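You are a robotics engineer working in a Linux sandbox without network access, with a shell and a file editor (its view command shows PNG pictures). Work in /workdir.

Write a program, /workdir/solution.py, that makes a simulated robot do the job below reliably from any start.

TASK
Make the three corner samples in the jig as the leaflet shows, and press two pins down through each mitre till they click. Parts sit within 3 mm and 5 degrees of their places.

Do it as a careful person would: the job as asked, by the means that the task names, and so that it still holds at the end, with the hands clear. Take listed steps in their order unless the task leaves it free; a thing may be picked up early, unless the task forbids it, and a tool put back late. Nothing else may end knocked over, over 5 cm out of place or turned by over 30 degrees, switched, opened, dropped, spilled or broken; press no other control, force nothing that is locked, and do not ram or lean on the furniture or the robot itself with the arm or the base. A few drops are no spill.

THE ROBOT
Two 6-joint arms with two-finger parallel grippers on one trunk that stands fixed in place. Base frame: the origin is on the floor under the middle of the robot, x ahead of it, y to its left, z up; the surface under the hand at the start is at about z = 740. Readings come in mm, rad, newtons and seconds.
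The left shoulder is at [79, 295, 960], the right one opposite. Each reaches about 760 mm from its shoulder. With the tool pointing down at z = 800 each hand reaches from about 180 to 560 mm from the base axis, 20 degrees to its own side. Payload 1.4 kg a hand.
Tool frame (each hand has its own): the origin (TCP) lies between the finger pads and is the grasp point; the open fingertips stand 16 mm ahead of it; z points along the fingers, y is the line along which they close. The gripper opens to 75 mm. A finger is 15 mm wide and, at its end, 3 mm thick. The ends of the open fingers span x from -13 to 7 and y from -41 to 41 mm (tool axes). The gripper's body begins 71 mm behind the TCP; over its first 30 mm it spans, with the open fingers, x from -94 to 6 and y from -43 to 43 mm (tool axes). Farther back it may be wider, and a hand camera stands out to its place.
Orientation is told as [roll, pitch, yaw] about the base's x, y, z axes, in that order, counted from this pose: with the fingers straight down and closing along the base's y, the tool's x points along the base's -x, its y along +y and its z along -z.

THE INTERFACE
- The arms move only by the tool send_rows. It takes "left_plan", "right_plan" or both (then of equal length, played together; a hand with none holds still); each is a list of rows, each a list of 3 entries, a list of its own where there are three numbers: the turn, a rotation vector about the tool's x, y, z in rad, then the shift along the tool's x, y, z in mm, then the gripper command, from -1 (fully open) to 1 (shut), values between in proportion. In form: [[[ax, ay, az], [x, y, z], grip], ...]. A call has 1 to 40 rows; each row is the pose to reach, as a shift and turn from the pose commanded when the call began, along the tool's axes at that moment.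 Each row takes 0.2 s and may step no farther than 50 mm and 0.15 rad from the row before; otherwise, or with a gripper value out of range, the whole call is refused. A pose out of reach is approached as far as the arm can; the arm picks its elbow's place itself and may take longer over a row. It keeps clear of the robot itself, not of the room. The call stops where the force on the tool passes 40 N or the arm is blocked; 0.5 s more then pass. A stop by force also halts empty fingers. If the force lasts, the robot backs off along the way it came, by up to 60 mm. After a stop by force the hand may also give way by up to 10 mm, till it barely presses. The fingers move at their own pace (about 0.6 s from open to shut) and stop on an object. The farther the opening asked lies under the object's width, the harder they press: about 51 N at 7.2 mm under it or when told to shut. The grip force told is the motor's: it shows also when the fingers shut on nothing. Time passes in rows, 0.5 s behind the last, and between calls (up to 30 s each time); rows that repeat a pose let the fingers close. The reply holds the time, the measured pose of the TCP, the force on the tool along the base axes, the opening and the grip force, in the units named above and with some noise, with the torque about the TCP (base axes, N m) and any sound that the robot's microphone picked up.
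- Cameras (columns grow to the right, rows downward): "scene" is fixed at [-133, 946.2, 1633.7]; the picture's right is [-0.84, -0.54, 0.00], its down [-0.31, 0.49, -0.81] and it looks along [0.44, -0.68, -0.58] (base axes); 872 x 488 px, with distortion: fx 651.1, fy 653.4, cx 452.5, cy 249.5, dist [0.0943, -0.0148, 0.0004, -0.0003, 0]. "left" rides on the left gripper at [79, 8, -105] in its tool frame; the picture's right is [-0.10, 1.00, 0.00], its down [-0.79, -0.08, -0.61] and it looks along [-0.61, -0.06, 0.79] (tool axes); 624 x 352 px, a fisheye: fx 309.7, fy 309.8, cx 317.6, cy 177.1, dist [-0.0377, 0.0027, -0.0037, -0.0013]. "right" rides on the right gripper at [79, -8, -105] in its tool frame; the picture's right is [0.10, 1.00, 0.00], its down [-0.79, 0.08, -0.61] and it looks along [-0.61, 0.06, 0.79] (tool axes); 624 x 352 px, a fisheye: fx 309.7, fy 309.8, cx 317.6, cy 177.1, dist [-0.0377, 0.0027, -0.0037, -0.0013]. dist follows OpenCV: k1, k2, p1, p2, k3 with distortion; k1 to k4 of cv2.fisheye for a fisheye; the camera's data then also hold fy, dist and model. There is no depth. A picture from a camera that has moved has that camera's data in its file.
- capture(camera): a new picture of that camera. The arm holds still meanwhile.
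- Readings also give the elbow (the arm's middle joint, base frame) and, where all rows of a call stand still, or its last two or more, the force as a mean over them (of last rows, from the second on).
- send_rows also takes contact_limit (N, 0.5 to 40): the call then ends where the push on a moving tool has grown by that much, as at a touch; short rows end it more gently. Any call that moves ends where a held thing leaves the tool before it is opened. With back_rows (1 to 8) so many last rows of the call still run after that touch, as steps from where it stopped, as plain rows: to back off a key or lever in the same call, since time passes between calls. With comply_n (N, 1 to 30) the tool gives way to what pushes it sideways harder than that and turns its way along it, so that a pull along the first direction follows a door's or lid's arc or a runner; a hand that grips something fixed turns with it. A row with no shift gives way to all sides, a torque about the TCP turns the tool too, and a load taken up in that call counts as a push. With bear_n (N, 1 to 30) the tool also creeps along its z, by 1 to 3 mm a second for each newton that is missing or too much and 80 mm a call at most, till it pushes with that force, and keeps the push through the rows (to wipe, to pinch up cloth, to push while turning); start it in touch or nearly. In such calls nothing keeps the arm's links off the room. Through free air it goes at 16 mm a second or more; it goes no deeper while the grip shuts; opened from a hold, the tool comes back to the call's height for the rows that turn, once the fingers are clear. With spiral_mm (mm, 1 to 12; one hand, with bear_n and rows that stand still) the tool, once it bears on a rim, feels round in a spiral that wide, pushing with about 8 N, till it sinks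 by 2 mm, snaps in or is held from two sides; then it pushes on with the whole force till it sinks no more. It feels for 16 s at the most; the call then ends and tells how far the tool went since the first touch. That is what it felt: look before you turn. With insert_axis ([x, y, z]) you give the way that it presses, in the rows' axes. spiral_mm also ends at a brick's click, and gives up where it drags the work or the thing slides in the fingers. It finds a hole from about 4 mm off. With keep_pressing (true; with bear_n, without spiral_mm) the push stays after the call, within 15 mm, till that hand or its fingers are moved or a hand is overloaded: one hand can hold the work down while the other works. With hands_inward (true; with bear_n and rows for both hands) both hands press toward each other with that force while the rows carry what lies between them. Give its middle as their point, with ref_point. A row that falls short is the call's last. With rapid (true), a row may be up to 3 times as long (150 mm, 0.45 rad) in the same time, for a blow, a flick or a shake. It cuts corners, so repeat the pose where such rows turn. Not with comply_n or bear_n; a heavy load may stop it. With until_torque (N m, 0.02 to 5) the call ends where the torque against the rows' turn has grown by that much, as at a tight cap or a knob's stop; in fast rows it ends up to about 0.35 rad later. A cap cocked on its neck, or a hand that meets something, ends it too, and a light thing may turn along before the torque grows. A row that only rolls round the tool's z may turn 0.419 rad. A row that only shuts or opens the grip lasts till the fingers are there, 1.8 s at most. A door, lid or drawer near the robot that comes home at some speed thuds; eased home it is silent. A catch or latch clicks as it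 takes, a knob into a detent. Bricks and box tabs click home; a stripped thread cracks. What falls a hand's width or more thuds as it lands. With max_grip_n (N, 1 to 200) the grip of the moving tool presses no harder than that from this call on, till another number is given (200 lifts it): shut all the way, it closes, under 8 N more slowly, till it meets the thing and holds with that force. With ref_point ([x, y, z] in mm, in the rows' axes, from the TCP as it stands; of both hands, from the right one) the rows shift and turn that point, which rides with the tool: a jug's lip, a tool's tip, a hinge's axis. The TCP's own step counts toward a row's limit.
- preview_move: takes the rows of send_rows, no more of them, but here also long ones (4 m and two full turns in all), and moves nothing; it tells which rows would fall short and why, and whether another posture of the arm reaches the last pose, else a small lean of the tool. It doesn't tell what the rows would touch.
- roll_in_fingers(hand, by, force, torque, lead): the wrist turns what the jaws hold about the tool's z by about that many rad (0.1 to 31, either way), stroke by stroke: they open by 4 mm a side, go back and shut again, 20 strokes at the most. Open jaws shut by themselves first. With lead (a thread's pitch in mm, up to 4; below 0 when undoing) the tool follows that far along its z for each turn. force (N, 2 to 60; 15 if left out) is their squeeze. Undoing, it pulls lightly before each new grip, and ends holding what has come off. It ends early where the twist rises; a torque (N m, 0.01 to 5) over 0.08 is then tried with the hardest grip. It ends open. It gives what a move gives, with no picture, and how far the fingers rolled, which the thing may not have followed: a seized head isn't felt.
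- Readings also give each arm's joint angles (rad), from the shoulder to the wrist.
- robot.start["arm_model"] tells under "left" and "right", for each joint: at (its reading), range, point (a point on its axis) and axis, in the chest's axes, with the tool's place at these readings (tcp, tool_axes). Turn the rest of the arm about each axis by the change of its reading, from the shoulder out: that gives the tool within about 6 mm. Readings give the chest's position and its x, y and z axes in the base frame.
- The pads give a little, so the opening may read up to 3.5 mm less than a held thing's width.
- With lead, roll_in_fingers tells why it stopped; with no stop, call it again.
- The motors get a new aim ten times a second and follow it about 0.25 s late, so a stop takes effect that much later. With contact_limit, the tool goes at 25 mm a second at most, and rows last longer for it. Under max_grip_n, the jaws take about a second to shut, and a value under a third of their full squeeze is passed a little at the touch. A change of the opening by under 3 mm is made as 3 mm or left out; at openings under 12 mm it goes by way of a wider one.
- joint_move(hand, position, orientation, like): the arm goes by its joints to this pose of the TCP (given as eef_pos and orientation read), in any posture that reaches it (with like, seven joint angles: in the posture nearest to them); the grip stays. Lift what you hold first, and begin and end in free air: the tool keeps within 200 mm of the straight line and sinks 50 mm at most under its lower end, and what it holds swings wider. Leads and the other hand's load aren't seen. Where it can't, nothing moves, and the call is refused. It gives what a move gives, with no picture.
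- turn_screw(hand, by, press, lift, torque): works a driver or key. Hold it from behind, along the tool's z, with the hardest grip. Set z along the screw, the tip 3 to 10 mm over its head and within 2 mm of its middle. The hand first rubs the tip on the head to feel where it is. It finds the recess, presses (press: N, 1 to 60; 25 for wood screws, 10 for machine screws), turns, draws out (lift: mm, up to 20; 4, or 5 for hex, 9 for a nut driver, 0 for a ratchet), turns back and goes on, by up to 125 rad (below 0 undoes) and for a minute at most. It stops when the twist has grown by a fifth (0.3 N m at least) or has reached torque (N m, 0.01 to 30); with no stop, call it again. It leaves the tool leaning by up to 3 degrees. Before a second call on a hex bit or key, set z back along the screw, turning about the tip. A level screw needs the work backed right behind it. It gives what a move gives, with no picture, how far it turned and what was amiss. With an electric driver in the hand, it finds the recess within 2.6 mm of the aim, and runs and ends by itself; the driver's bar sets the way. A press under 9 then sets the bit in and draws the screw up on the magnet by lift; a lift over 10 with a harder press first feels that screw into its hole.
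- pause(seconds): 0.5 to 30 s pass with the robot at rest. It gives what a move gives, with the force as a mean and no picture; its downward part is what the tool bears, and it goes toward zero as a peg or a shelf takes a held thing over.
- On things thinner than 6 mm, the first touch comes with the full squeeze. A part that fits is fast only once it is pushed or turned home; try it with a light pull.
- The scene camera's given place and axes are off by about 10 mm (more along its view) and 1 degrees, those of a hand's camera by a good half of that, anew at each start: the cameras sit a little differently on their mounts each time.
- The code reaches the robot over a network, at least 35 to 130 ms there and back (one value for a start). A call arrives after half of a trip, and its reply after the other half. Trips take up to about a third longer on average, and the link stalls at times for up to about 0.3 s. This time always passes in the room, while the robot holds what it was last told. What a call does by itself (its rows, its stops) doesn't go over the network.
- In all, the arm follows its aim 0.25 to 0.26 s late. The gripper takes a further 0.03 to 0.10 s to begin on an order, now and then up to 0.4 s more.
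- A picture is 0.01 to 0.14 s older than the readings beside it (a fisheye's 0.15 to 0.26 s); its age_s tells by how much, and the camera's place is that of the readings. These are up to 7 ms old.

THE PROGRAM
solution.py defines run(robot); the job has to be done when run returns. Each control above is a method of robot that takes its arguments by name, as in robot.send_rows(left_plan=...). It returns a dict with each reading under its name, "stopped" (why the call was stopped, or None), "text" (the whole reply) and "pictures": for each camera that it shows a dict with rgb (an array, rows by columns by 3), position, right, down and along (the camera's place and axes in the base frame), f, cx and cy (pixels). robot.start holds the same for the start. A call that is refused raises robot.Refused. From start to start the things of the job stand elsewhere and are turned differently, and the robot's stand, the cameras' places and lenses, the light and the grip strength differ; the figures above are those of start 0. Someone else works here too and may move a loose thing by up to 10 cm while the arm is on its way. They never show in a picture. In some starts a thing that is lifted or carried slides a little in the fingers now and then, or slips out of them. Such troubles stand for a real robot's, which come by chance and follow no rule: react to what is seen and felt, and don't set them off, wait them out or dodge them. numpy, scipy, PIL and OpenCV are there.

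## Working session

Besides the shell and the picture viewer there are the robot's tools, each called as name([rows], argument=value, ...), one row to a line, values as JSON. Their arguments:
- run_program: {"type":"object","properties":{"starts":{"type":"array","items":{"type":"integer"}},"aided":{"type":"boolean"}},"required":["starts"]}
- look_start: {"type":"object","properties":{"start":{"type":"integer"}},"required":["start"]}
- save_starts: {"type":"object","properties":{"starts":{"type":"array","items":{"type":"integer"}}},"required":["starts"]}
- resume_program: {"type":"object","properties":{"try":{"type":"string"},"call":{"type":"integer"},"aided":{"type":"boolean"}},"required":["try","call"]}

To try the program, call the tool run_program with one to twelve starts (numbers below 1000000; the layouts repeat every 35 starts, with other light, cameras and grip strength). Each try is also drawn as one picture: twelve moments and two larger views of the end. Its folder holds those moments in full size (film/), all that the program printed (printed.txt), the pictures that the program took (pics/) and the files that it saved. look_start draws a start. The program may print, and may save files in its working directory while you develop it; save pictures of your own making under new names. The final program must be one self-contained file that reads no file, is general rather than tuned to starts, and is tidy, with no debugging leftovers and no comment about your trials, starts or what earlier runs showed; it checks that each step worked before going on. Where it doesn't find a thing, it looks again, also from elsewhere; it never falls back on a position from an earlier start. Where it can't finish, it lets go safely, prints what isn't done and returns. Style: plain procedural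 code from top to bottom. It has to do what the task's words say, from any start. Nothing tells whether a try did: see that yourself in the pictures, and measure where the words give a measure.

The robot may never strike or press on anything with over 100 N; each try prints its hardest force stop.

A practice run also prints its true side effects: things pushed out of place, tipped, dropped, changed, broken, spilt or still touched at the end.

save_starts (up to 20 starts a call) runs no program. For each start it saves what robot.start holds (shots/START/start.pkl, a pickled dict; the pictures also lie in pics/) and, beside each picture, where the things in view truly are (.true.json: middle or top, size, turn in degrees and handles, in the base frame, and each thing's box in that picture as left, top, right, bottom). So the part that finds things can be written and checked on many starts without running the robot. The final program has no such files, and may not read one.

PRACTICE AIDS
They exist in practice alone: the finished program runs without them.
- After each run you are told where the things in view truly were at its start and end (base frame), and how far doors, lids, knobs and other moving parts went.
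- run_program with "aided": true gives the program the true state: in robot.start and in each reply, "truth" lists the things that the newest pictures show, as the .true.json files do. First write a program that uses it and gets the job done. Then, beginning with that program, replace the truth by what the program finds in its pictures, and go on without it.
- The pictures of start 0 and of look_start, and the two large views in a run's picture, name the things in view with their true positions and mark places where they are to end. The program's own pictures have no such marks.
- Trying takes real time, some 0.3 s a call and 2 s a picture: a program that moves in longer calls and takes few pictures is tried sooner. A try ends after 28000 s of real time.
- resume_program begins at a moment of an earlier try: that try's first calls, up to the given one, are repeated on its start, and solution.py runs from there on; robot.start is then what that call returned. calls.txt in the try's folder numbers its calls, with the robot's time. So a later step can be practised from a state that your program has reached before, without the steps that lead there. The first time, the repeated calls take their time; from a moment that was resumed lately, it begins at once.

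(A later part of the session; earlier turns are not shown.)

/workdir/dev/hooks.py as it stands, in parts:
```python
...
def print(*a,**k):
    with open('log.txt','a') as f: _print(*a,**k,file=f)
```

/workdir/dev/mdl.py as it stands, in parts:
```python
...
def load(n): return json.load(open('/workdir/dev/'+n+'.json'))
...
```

```bash
cd /workdir && cat src/d_arm.py && cat dev/hooks.py && cat build.py && cat exp/e3.py
```

```text
# ---------------------------------------------------------------- where the hands truly are

ERROR_SPREAD = np.r_[0.05, [0.03] * 5, 30, 30, 10, [0.015] * 2, 0.002, 0.002, 0.02, 0.02, [3] * 3, [0.01] * 3, [0.008] * 6,
                     [0.0015] * 6]
LOCAL_SPREAD = np.array([0.6, 0.6, 0.6, 0.002, 0.002, 0.002])
PICTURE_SPREAD = np.array([0.2, 0.2, 0.2, 0.0007, 0.0007, 0.0007])


def error_terms(hand, q, lag):
    """How joint offsets, the stand, sag, the tool's seat, gearing and play each would displace the tool."""
    T, points, _ = chain(hand, q)
    J, R, zero = jacobian(hand, q), T[:3, :3], np.zeros((3, 3))
    stand = np.block([[np.eye(3), np.cross(np.eye(3), T[:3, 3] - points[0]).T], [zero, np.eye(3)]])
    return np.hstack([J, stand[:, :5], (J * gravity_torques(hand, q))[:, 1:5], np.block([[R, zero], [zero, R]]),
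                      J * (q - [0, 0.5, 1.5, 1, 1.57, 0]), J * np.tanh(lag / 0.004)]) * ERROR_SPREAD


def error_links(arm, q, terms):
    """Covariance between the error at q and the errors seen so far."""
    near = np.exp(-0.5 * (norm(arm['seen q'] - q) / 0.4) ** 2)
    return terms @ arm['seen terms'].T + np.kron(near, np.diag(LOCAL_SPREAD ** 2))


def learn_error(hand, T, noise):
    """Takes in that the tool was seen at T with this covariance (base axes)."""
    arm = S[hand]
    arm['seen'] = arm['seen'][-70:] + [(arm['q'], error_terms(hand, arm['q'], arm['lag']),
                                        offset(S['board'] @ T, forward(hand, arm['q'])), noise)]
    arm['seen q'], arm['seen terms'] = np.array([s[0] for s in arm['seen']]), np.vstack([s[1] for s in arm['seen']])
    K = np.vstack([error_links(arm, q, terms) for q, terms, _, _ in arm['seen']])
    for k, seen in enumerate(arm['seen']):
        K[6 * k:6 * k + 6, 6 * k:6 * k + 6] += seen[3] + np.diag(PICTURE_SPREAD ** 2)
    arm['seen inverse'] = np.linalg.inv(K)
    arm['seen weights'] = arm['seen inverse'] @ np.concatenate([s[2] for s in arm['seen']])


def error_at(hand, q, lag=np.zeros(6)):
    arm = S[hand]
    return error_links(arm, q, error_terms(hand, q, lag)) @ arm['seen weights'] if arm['seen'] else np.zeros(6)


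def error_doubt(hand):
    """Covariance of the tool's present true pose (base axes)."""
    arm = S[hand]
    terms = error_terms(hand, arm['q'], arm['lag'])
    doubt = terms @ terms.T + np.diag(LOCAL_SPREAD ** 2 + PICTURE_SPREAD ** 2)
    if arm['seen']:
        links = error_links(arm, arm['q'], terms)
        doubt -= links @ arm['seen inverse'] @ links.T
    return doubt


def tool_at(hand, q, lag=np.zeros(6)):
    return inv(S['board']) @ nudged(forward(hand, q), error_at(hand, q, lag))


def tool_now(hand):
    return tool_at(hand, S[hand]['q'], S[hand]['lag'])


def joints_for(hand, T, rounds=2):
    """The joint readings at which the tool truly is at T; None if there are none."""
    goal = S['board'] @ T
    q = inverse(hand, goal)
    if q is None:
        q = inverse(hand, shift((-25, 0, 0)) @ goal)
    for _ in range(rounds):
        if q is not None:
            q = inverse(hand, nudged(goal, -error_at(hand, q)))
    return q if joint_margin(q) > 0.03 else None


def world_items():
    items = [(S['board body'], EYE), (S['jig body'], S['jig'])]
    return items + [(leg['body'], leg['pose']) for leg in S['legs'] if leg['pose'] is not None]


def carried_items(hand, T):
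    arm = S[hand]
    return hand_items(T, arm['gap']) + ([(arm['holds']['body'], T @ arm['grasp'])] if arm['holds'] else [])


def seen_from(camera, items):
    view = inv(camera)
    return [(body, view @ T) for body, T in items]


def blueness(picture):
    """About 1 where the picture has the board's colour, about -1 elsewhere."""
    logs = np.log(picture['soft'] + 10)
    blue = logs[..., 2] - logs[..., 1]
    return np.clip((blue - np.percentile(blue[logs.mean(2) > 4], 93) + 0.14) / 0.06, -1, 1).astype(np.float32)


def align_roughly(picture, camera, own, span):
    """Turns the camera till the board's blue lies where the picture is blue."""
    uv = grid(np.arange(6, 620, 7.0), np.arange(4, 350, 7.0))
    rays = pixel_rays(picture, uv)
    free = in_frame(picture, uv) & (cast(own, rays)[1] < 0)
    rays, seen = rays[free], sample(blueness(picture), uv[free])
    rows, columns = np.arange(-60, 410, 4.0), np.arange(-60, 690, 4.0)
    wide = pixel_rays(picture, grid(rows, columns)[:, ::-1])
    for reach, n in ((span, 11), (span / 4, 7)):
        due = cast(seen_from(camera, world_items()), wide)[2] == MATERIAL['blue']
        due = cv2.GaussianBlur(2 * due.reshape(len(rows), -1).astype(np.float32) - 1, (0, 0), 0.8)
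        turns = grid(*[np.linspace(-reach, reach, n)] * 3)
        scores = [(sample(due, (project(picture, rays @ rot_vec(w).T) + 60) / 4) * seen).mean() - 0.3 * w @ w for w in turns]
        camera = camera @ pose(rot_vec(turns[np.argmax(scores)]))
    return camera


def capture(camera):
    return prepared(S['robot'].capture(camera=camera)['pictures'][camera])


def locate(hand, picture):
    """Finds the camera's true pose from the board and the jig in the picture, and learns the arm's error from it."""
    arm = S[hand]
    mount, expected = arm['mount'], tool_now(hand)
    picture['own'] = own = seen_from(mount, carried_items(hand, EYE))
    axes = np.kron(np.eye(2), (S['board'] @ expected)[:3, :3])
    doubt = axes.T @ error_doubt(hand) @ axes
    blur = np.sqrt(np.trace(doubt[:3, :3]) / 200 ** 2 + np.trace(doubt[3:, 3:])) * picture['f']
    world = world_items()

    def views(T):
        return [(picture, seen_from(T @ mount, world) + own, (0, 1))]

    best = None
    for span in (0, 0.11) if blur < 10 else (0.11, 0.2):
        if span:
            start = align_roughly(picture, expected @ mount, own, span) @ inv(mount)
            fit = refine(start, views, firmness(15, 15, 15, 0.05, 0.05, 0.05), (20, 10, 6, 3))
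        else:
            fit = refine(expected, views, np.linalg.inv(9 * doubt), (10, 5, 3) if blur > 2.5 else (5, 3))
        if best is None or fit['score'] > best['score'] + 0.05:
            best = fit
        if best['score'] > 0.42 or best['due'] < 25:
            break
    picture['located'] = best['score'] > 0.36 and best['due'] > 25
    if picture['located']:
        learn_error(hand, best['pose'], axes @ np.linalg.inv(best['gained'] / 8 + firmness(50, 50, 50, 0.2, 0.2, 0.2)) @ axes.T)
    picture['fit'] = best
    picture['tool'] = best['pose'] if picture['located'] else expected
    picture['pose'] = picture['tool'] @ mount
    return picture


def look(hand):
    return locate(hand, capture(hand))


def find_mount(hand, shots):
    """How the camera sits on its gripper, from the fingers' outlines in (picture, gap) pairs."""
    def views(mount):
        return [(picture, seen_from(mount, hand_items(EYE, gap)), (0, 1)) for picture, gap in shots]

    return refine(S[hand]['told mount'], views, firmness(3.5, 3.5, 6.5, 0.006, 0.006, 0.006), (30, 16, 8, 4, 3))


def find_board(pictures):
    """The board's pose in the base frame, roughly, from where the hands' cameras see its blue and its wood."""
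    spots, seen = [], []
    for hand, picture in pictures.items():
        uv = grid(np.arange(6, 620, 9.0), np.arange(4, 350, 9.0))
        rays = pixel_rays(picture, uv)
        down = rays @ picture['told'][:3, :3].T
        use = in_frame(picture, uv) & (down[:, 2] < -0.35)
        use &= cast(seen_from(S[hand]['mount'], hand_items(EYE, S[hand]['gap'])), rays)[1] < 0
        eye = picture['told'][:3, 3]
        spots.append((eye + down[use] * (755 - eye[2]) / down[use, 2:])[:, :2])
        logs = np.log(sample(picture['soft'], uv[use]) + 10)
        seen.append(np.c_[sample(blueness(picture), uv[use]), np.clip((logs[:, 0] - logs[:, 2] - 0.3) / 0.15, 0, 1)])
    spots, seen = np.vstack(spots), np.vstack(seen)
    cells = grid(np.arange(-500, 501, 5.0), np.arange(-700, 701, 5.0), [3.0])
    wood = np.any([((cells > low) & (cells < high)).all(1) for body in (S['board body'], S['jig body'])
                   for low, high in zip(body['low'], body['high'])], 0)
    blue = (np.abs(cells[:, :2]) < [165, 430]).all(1) & ~wood
    behind_jig = (np.abs(cells[:, :2] - [160, 0]) < [60, 230]).all(1)
    due = np.c_[np.where(blue, 1, -1), np.where(wood, 3, -3 * blue)] * ~behind_jig[:, None]
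    due = cv2.GaussianBlur(due.reshape(201, 281, 2).astype(np.float32), (0, 0), 1.5)
    best = np.array([480.0, 0.0, 0.0])
    for reach, counts in (((220, 360, 0.3), (23, 31, 7)), ((24, 30, 0.06), (7, 7, 7))):
        tries = best + grid(*[np.linspace(-r, r, n) for r, n in zip(reach, counts)])
        scores = [(sample(due, (((spots - (x, y)) @ rot_z(yaw)[:2, :2] + (500, 700)) / 5)[:, ::-1]) * seen).sum()
                  for x, y, yaw in tries]
        best = tries[np.argmax(scores)]
    return pose(rot_z(best[2]), (best[0], best[1], 749))


# ---------------------------------------------------------------- moving the arms

STIFFNESS = np.array([80.0, 80.0, 80.0, 11.0, 11.0, 11.0])  # N m per rad
SLIDING_LAG = np.array([0.0028, 0.014, 0.009, 0.009, 0.005, 0.006])  # a joint comes to rest this far behind its aim
LEAST_SLIP = np.array([0.0012, 0.005, 0.003, 0.005, 0.003, 0.003])
SLIP_SPREAD = np.array([0.0012, 0.003, 0.0025, 0.004, 0.002, 0.002])


def take_readings(reply):
    S['reply'] = reply
    for hand in HANDS:
        arm = S[hand]
        T = pose(Rotation.from_euler('xyz', reply[hand + '_orientation']).as_matrix() @ DOWN, reply[hand + '_eef_pos'])
        q = np.delete(reply[hand + '_joint angles'], 2)
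        scale = np.array([1 / 0.08] * 3 + [1 / 0.0004] * 3)  # the pose is told more finely than the joints are
        A = np.vstack([jacobian(hand, q) * scale[:, None], np.eye(6) / 0.0005])
        arm['q'] = q + np.linalg.lstsq(A, np.r_[offset(T, forward(hand, q)) * scale, np.zeros(6)], rcond=None)[0]
        arm['gap'], arm['squeeze'] = reply[hand + '_finger_gap'], reply[hand + '_finger_force']
        arm['force'] = np.array(reply.get(hand + '_mean force') or reply[hand + '_ft_force'])
        arm.setdefault('aim', arm['q'])
        arm['lag'] = arm['aim'] - arm['q']


def rows_for(hand, aims):
    back, grip = inv(forward(hand, S[hand]['aim'])), 1 - S[hand]['opening'] / 37.5
    steps = [untwist(back @ forward(hand, q)) for q in aims]
    return [[step[3:].tolist(), step[:3].tolist(), grip] for step in steps]


def send(hand, aims, **options):
    """Sends joint aims, one a row. Tells whether all of them ran."""
    for k in range(0, len(aims), 40):
        part = aims[k:k + 40]
        reply = S['robot'].send_rows(**{hand + '_plan': rows_for(hand, part)}, **options)
        S[hand]['aim'] = part[-1]
        take_readings(reply)
        if reply['stopped'] or 'short' in reply['text'] or 'out of reach' in reply['text']:
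            S[hand]['aim'] = S[hand]['q']
            return False
    return True


def between(hand, a, b, step, turn=0.11):
    """Evenly spaced joint angles after a, up to b."""
    probes = [forward(hand, q) for q in np.linspace(a, b, 5)]
    moves = np.array([offset(y, x) for x, y in zip(probes, probes[1:])])
    n = int(np.ceil(4 * max(norm(moves[:, :3]).max() / step, norm(moves[:, 3:]).max() / turn, 1e-6)))
    return list(np.linspace(a, b, n + 1)[1:])


def follow(hand, path, **options):
    """Runs through joint angles, with each joint's aim leading by its friction's lag, and comes to rest."""
    arm = S[hand]
    lead, last, aims = arm['lag'].copy(), arm['q'].copy(), []
    for q in path:
        moving = np.abs(q - last) > 0.0015
        lead = np.where(moving, np.sign(q - last) * SLIDING_LAG, lead)
        last = np.where(moving, q, last)
        aims.append(np.clip(last + lead, JOINT_LOW - [0, 0, 0.1, 0, 0, 0], JOINT_HIGH))
    rows = [q for a, b in zip([arm['aim']] + aims, aims) for q in between(hand, a, b, 45, 0.14)]
    return send(hand, rows + rows[-1:], **options)


def set_gap(hand, opening, **options):
    S[hand]['opening'] = opening
    return send(hand, [S[hand]['aim']] * 4, **options)


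def line(hand, goal, step=10.0):
    """Joint angles along the straight way from the tool's present pose to the goal; None if part is out of reach."""
    start = tool_now(hand)
    way = offset(goal, start)
    n = int(np.ceil(max(norm(way[:3]) / step, norm(way[3:]) / 0.06, 1e-6)))
    path = [joints_for(hand, nudged(start, way * k / n)) for k in range(1, n + 1)]
    return None if any(q is None for q in path) else path


def settle(hand, goal, point=(0, 0, 0), within=(0.8, 1.5, 0.015), tries=12):
    """Brings a point of the tool to where it is with the tool at goal, within (across, in height, in turn).

    The joints stick and slip, so each try moves only those that promise most and leaves the others at ease.
    """
    arm, urge = S[hand], np.zeros(6)
    scale = 1 / np.repeat(within, (2, 1, 3))
    choices = grid(*[(False, True)] * 6)[1:]
    for attempt in range(tries + 1):
        miss = offset(goal @ shift(point), tool_now(hand) @ shift(point)) * scale
        if max(norm(miss[:2]), abs(miss[2]), norm(miss[3:])) < 1 or attempt == tries:
            break
        J = np.kron(np.eye(2), S['board'][:3, :3].T) @ jacobian(hand, arm['q'], point) * scale[:, None]
        steps = np.linalg.solve((J.T @ J) * choices[:, None] * choices[..., None] + np.eye(6), ((J.T @ miss) * choices)[..., None])[..., 0]
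        steps = np.sign(steps) * np.maximum(np.abs(steps), LEAST_SLIP) * choices
        step = steps[np.argmin(norm(miss - steps @ J.T) ** 2 + choices @ (norm(J.T) * SLIP_SPREAD) ** 2)]
        before = arm['q']
        urge = np.where(urge * step > 0, urge, 0)
        send(hand, between(hand, arm['aim'], before + step + np.sign(step) * SLIDING_LAG + urge, 45, 0.14))
        urge = np.where((arm['q'] - before) * step < 0.35 * step ** 2, urge + np.sign(step) * 0.6 * LEAST_SLIP, 0)
    return attempt < tries, attempt


def begin(robot):
    S.clear()
    S.update(robot=robot, jig=EYE, legs=[])
    build_models()
    for hand in HANDS:
        S[hand] = {'seen': [], 'holds': None, 'opening': 75.0}
    take_readings(robot.start)
    pictures = {hand: prepared(robot.start['pictures'][hand]) for hand in HANDS}
    for hand, picture in pictures.items():
        S[hand]['told mount'] = inv(forward(hand, S[hand]['q'])) @ picture['told']
        S[hand]['mount'] = find_mount(hand, [(picture, S[hand]['gap'])])['pose']
    S['board'] = find_board(pictures)


def jump(hand, q):
    """Goes to joint angles by the robot's own joint move, which also renews what is known of the arm's aim."""
    T = forward(hand, q)
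    S[hand]['aim'] = q
    take_readings(S['robot'].joint_move(hand=hand, position=T[:3, 3].tolist(),
                                        orientation=Rotation.from_matrix(T[:3, :3] @ DOWN).as_euler('xyz').tolist()))
import pickle,time,sys
cv2.setNumThreads(1)
np.set_printoptions(precision=1,suppress=True,linewidth=200)
DEV=dict(n=0)
_locate=locate
def locate(hand,picture):
    t=time.process_time(); e=tool_now(hand); p=_locate(hand,picture); DEV['n']+=1; x=offset(p['tool'],e)
    d={k:v for k,v in p.items() if k not in('soft','own')}; a=S[hand]
    pickle.dump(dict(pic=d,hand=hand,tag=DEV.get('tag',''),gap=a['gap'],mount=a['mount'],q=a['q'],holds=a['holds'] and (a['holds'].get('kind'),a['holds'].get('colour')),grasp=a.get('grasp'),board=S['board'],jig=S['jig'],
        legs=[(l['kind'],l['colour'],l['pose']) for l in S['legs']],truth=DEV.get('truth')),open('c%03d.pkl'%DEV['n'],'wb'))
    if DEV.get('v',1): print('  pic',DEV['n'],hand[0],'%.2f %d'%(p['fit']['score'],p['fit']['due']),x[:3],x[3:]*1e3,'%.1fs'%(time.process_time()-t))
    return p
def capture(camera):
    r=S['robot'].capture(camera=camera); DEV['truth']=r.get('truth'); return prepared(r['pictures'][camera])
def deg(T): return Rotation.from_matrix(T[:3,:3]).as_euler('xyz',degrees=True)
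def go(hand,T,step=35):
    q=joints_for(hand,T); ok=follow(hand,between(hand,S[hand]['q'],q,step))
    if not ok: print('GO',S['reply']['stopped'],S['reply']['text'][:200])
def extra(): return ' | '.join(l for l in S['reply']['text'].split('\n') if not l.startswith(('left_','right_','chest','clock','left joints','right joints')))
_print=print
def print(*a,**k):
    with open('log.txt','a') as f: _print(*a,**k,file=f)
import sys,glob
# build.py [experiment.py]  -> solution.py
parts=sorted(glob.glob('/workdir/src/*.py')); s=''.join(open(f).read() for f in parts)
if len(sys.argv)>1:
    s="import os\nos.environ['OMP_NUM_THREADS']=os.environ['OPENBLAS_NUM_THREADS']='1'\n"+s+'\n'+open('/workdir/dev/hooks.py').read()+'\n'+open(sys.argv[1]).read()
open('/workdir/solution.py','w').write(s); compile(s,'solution.py','exec')
def run(robot):
    begin(robot); h='right'; a=S[h]; rng=np.random.default_rng(1); DEV['v']=0
    jump(h,inverse(h,tool_pose([300,-330,1000])))
    for p,yaw,pt in (((-130,-250,220),0,0),((-80,-150,200),0.8,0.3),((-60,-330,190),-0.8,0.3),((-110,-200,150),0.3,0)):
        go(h,tool_pose(p,yaw,pt)); look(h)
    _send=send; log=[]
    def snd(hand,aims,**o):
        q=a['q']; l=a['lag']; r=_send(hand,aims,**o); log.append((q,l,a['q'],a['aim'],len(aims))); return r
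    run.__globals__['send']=snd
    for p,yaw,pt in (((-120,-90,160),0,0),((60,-90,160),0,0.65)):
        T=tool_pose(p,yaw,pt); go(h,T); look(h)
        for k in range(9):
            G=shift(rng.normal(0,6,3))@T; follow(h,line(h,G)); e0=offset(tool_now(h),G); ok,n=settle(h,G,(0,0,25),(0.5,1.0,0.02),15); e=offset(tool_now(h)@shift((0,0,25)),G@shift((0,0,25)))
            send(h,[a['q']]*2); e2=offset(tool_now(h)@shift((0,0,25)),G@shift((0,0,25))); pic=look(h); e3=offset(pic['tool']@shift((0,0,25)),G@shift((0,0,25)))
            print(e0[:3],n,e[:3],'eased',e2[:3],'seen',e3[:3],'%.2f'%pic['fit']['score'])
    pickle.dump(log,open('log.pkl','wb'))
```

View /workdir/start0/pics/000_scene.png

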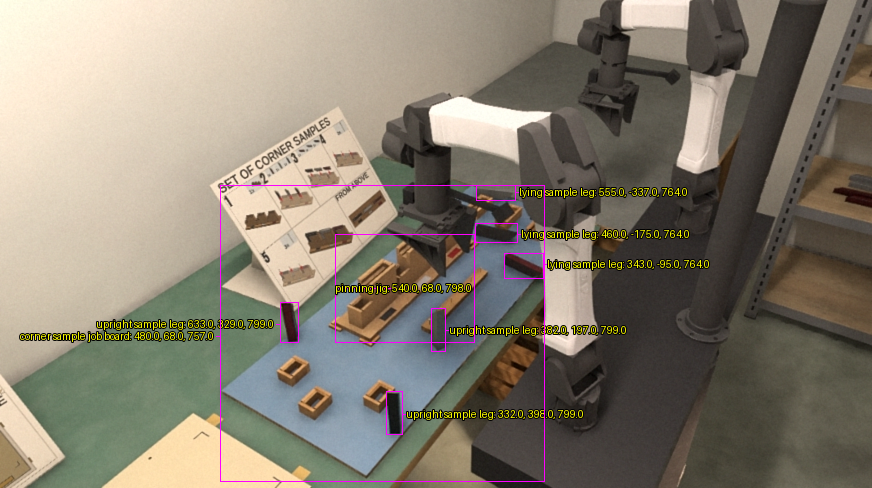

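```bash
cd /workdir && cat lst.py && python lst.py 0 5 32 1 2 13 && ls shots/5 shots/5/pics && python -c "
import json;d=json.load(open('shots/5/pics/000_scene.true.json'));print(json.dumps(d)[:2500])"
```

```text
import json,sys,pickle
for s in map(int,sys.argv[1:]):
    t=json.load(open(f'shots/{s}/pics/000_scene.true.json'))['things']
    d=pickle.load(open(f'shots/{s}/start.pkl','rb'))
    print('---',s,d['left_eef_pos'],d['right_eef_pos'],d['chest position'],d['pictures']['scene']['position'])
    for x in sorted(t,key=lambda x:x['name']):
        print('  ',x['name'],x['centre'],x['size'],x['yaw'],x['tilt'],{k:v for k,v in x.items() if k not in('name','centre','size','yaw','tilt','box','foot_top_z')})
--- 0 [329.4, 217.0, 994.7] [281.7, -430.5, 991.6] [0.1, 0.0, 959.9] [-133.   946.2 1633.7]
   corner sample job board [480.0, 68.0, 757.0] [860.0, 330.0, 34.0] -90.0 0 {}
   keepsake button [333.0, 588.0, 750.0] [24.0, 24.0, 17.0] -90.0 0 {}
   lying sample leg [460.0, -175.0, 764.0] [100.0, 18.0, 30.0] 11.0 0 {}
   lying sample leg [555.0, -337.0, 764.0] [100.0, 18.0, 30.0] 20.0 0 {}
   lying sample leg [343.0, -95.0, 764.0] [100.0, 18.0, 30.0] -7.0 0 {}
   pinning jig [540.0, 68.0, 798.0] [390.0, 90.0, 99.0] -90.0 0 {}
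   upright sample leg [332.0, 398.0, 799.0] [30.0, 18.0, 100.0] -60.0 0 {}
   upright sample leg [382.0, 197.0, 799.0] [30.0, 18.0, 100.0] -26.0 0 {}
   upright sample leg [633.0, 329.0, 799.0] [30.0, 18.0, 100.0] -51.0 0 {}
--- 5 [319.6, 277.0, 993.8] [272.0, -1.6, 995.4] [-0.1, -0.0, 960.1] [ 161.6  330.1 1830.9]
   corner sample job board [430.0, 68.0, 757.0] [860.0, 330.0, 34.0] -90.0 0 {}
   keepsake button [283.0, 588.0, 750.0] [24.0, 24.0, 17.0] -90.0 0 {}
   lying sample leg [287.0, -26.0, 764.0] [100.0, 18.0, 30.0] 120.0 0 {}
   lying sample leg [280.0, 125.0, 764.0] [100.0, 18.0, 30.0] 142.0 0 {}
   lying sample leg [297.0, -124.0, 764.0] [100.0, 18.0, 30.0] -6.0 0 {}
   peg holder [283.0, 648.0, 744.0] [160.0, 24.0, 9.0] -90.0 0 {}
   pinning jig [490.0, 68.0, 798.0] [390.0, 90.0, 99.0] -90.0 0 {}
   upright sample leg [391.0, 330.0, 799.0] [30.0, 18.0, 100.0] -85.0 0 {}
   upright sample leg [267.0, 296.0, 799.0] [30.0, 18.0, 100.0] 176.0 0 {}
   upright sample leg [330.0, 487.0, 799.0] [30.0, 18.0, 100.0] -54.0 0 {}
--- 32 [306.6, 138.2, 994.1] [316.4, -113.5, 994.7] [-0.1, 0.0, 960.0] [ -85.6  246.8 2165.3]
   corner sample job board [380.0, 18.0, 757.0] [860.0, 330.0, 34.0] -90.0 0 {}
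   leaflet [702.0, 16.0, 873.0] [420.0, 193.0, 265.0] -97.0 0 {}
   lying sample leg [338.0, -343.0, 764.0] [100.0, 18.0, 30.0] 79.0 0 {}
   lying sample leg [408.0, -352.0, 764.0] [100.0, 18.0, 30.0] 77.0 0 {}
   lying sample leg [226.0, -343.0, 764.0] [100.0, 18.0, 30.0] -94.0 0 {}
   pinning jig [440.0, 18.0, 798.0] [390.0, 90.0, 99.0] -90.0 0 {}
   upright sample leg [251.0, 400.0, 799.0] [30.0, 18.0, 100.0] 13.0 0 {}
   upright sample leg [492.0, 439.0, 799.0] [30.0, 18.0, 100.0] 144.0 0 {}
   upright sample leg [472.0, 278.0, 799.0] [30.0, 18.0, 100.0] 110.0 0 {}
--- 1 [257.6, 86.2, 994.0] [292.2, -165.7, 993.5] [-0.0, 0.0, 960.0] [  146.1 -1032.2  1656.9]
   corner sample job board [480.0, -82.0, 757.0] [860.0, 330.0, 34.0] -90.0 0 {}
   keepsake button [333.0, 438.0, 750.0] [24.0, 24.0, 17.0] -90.0 0 {}
   lying sample leg [360.0, -345.0, 764.0] [100.0, 18.0, 30.0] 41.0 0 {}
   lying sample leg [322.0, 25.0, 764.0] [100.0, 18.0, 30.0] 73.0 0 {}
   lying sample leg [386.0, -244.0, 764.0] [100.0, 18.0, 30.0] -41.0 0 {}
   pinning jig [540.0, -82.0, 798.0] [390.0, 90.0, 99.0] -90.0 0 {}
   upright sample leg [329.0, 112.0, 799.0] [30.0, 18.0, 100.0] -96.0 0 {}
   upright sample leg [682.0, 76.0, 784.0] [30.0, 18.0, 100.0] 89.0 41 {}
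   upright sample leg [385.0, -86.0, 799.0] [30.0, 18.0, 100.0] -22.0 0 {}
--- 2 [267.1, 50.3, 995.1] [290.4, -164.0, 994.0] [-0.1, -0.2, 959.9] [  28.1 -848.1 1463.6]
   corner sample job board [430.0, -82.0, 757.0] [860.0, 330.0, 34.0] -90.0 0 {}
   lying sample leg [625.0, -449.0, 749.0] [100.0, 18.0, 30.0] 86.0 90 {}
   lying sample leg [277.0, -134.0, 764.0] [100.0, 18.0, 30.0] 141.0 0 {}
   lying sample leg [566.0, -174.0, 764.0] [100.0, 18.0, 30.0] 99.0 0 {}
   pinning jig [490.0, -82.0, 798.0] [390.0, 90.0, 99.0] -90.0 0 {}
   upright sample leg [632.0, 43.0, 749.0] [30.0, 18.0, 100.0] -23.0 90 {}
   upright sample leg [411.0, -29.0, 799.0] [30.0, 18.0, 100.0] -166.0 0 {}
   upright sample leg [474.0, 232.0, 799.0] [30.0, 18.0, 100.0] 146.0 0 {}
--- 13 [272.1, 35.6, 995.1] [308.7, -245.5, 994.1] [-0.1, 0.1, 960.0] [ 317.8 -817.5 1460.5]
   corner sample job board [530.0, -182.0, 757.0] [860.0, 330.0, 34.0] -90.0 0 {}
   keepsake button [383.0, 338.0, 750.0] [24.0, 24.0, 17.0] -90.0 0 {}
   lying sample leg [338.0, -374.0, 749.0] [100.0, 18.0, 30.0] -125.0 90 {}
   lying sample leg [396.0, -117.0, 764.0] [100.0, 18.0, 30.0] 133.0 0 {}
   lying sample leg [591.0, -413.0, 764.0] [100.0, 18.0, 30.0] 16.0 0 {}
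   pinning jig [590.0, -182.0, 798.0] [390.0, 90.0, 99.0] -90.0 0 {}
   upright sample leg [355.0, 168.0, 790.0] [30.0, 18.0, 100.0] 72.0 0 {}
   upright sample leg [540.0, 55.0, 799.0] [30.0, 18.0, 100.0] 115.0 0 {}
   upright sample leg [485.0, 62.0, 799.0] [30.0, 18.0, 100.0] 95.0 0 {}
shots/5:
pics
start.pkl

shots/5/pics:
000_left.json
000_left.png
000_left.true.json
000_right.json
000_right.png
000_right.true.json
000_scene.json
000_scene.png
000_scene.true.json
{"time_s": 0.0, "things": [{"name": "upright sample leg", "centre": [391.0, 330.0, 799.0], "size": [30.0, 18.0, 100.0], "yaw": -85.0, "tilt": 0, "foot_top_z": [749.0, 849.0], "box": [347, 346, 363, 357]}, {"name": "lying sample leg", "centre": [287.0, -26.0, 764.0], "size": [100.0, 18.0, 30.0], "yaw": 120.0, "tilt": 0, "foot_top_z": [749.0, 779.0], "box": [493, 218, 505, 265]}, {"name": "upright sample leg", "centre": [267.0, 296.0, 799.0], "size": [30.0, 18.0, 100.0], "yaw": 176.0, "tilt": 0, "foot_top_z": [749.0, 849.0], "box": [410, 360, 427, 375]}, {"name": "lying sample leg", "centre": [280.0, 125.0, 764.0], "size": [100.0, 18.0, 30.0], "yaw": 142.0, "tilt": 0, "foot_top_z": [749.0, 779.0], "box": [453, 274, 475, 322]}, {"name": "upright sample leg", "centre": [330.0, 487.0, 799.0], "size": [30.0, 18.0, 100.0], "yaw": -54.0, "tilt": 0, "foot_top_z": [749.0, 849.0], "box": [322, 425, 344, 445]}, {"name": "lying sample leg", "centre": [297.0, -124.0, 764.0], "size": [100.0, 18.0, 30.0], "yaw": -6.0, "tilt": 0, "foot_top_z": [749.0, 779.0], "box": [512, 198, 540, 219]}, {"name": "corner sample job board", "centre": [430.0, 68.0, 757.0], "size": [860.0, 330.0, 34.0], "yaw": -90.0, "tilt": 0, "foot_top_z": [740.0, 774.0], "box": [233, 69, 585, 461]}, {"name": "pinning jig", "centre": [490.0, 68.0, 798.0], "size":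 [390.0, 90.0, 99.0], "yaw": -90.0, "tilt": 0, "foot_top_z": [749.0, 848.0], "box": [361, 142, 451, 272]}, {"name": "keepsake button", "centre": [283.0, 588.0, 750.0], "size": [24.0, 24.0, 17.0], "yaw": -90.0, "tilt": 0, "foot_top_z": [742.0, 759.0], "box": [316, 490, 331, 501]}, {"name": "peg holder", "centre": [283.0, 648.0, 744.0], "size": [160.0, 24.0, 9.0], "yaw": -90.0, "tilt": 0, "foot_top_z": [740.0, 749.0], "box": [314, 482, 337, 501]}]}
```

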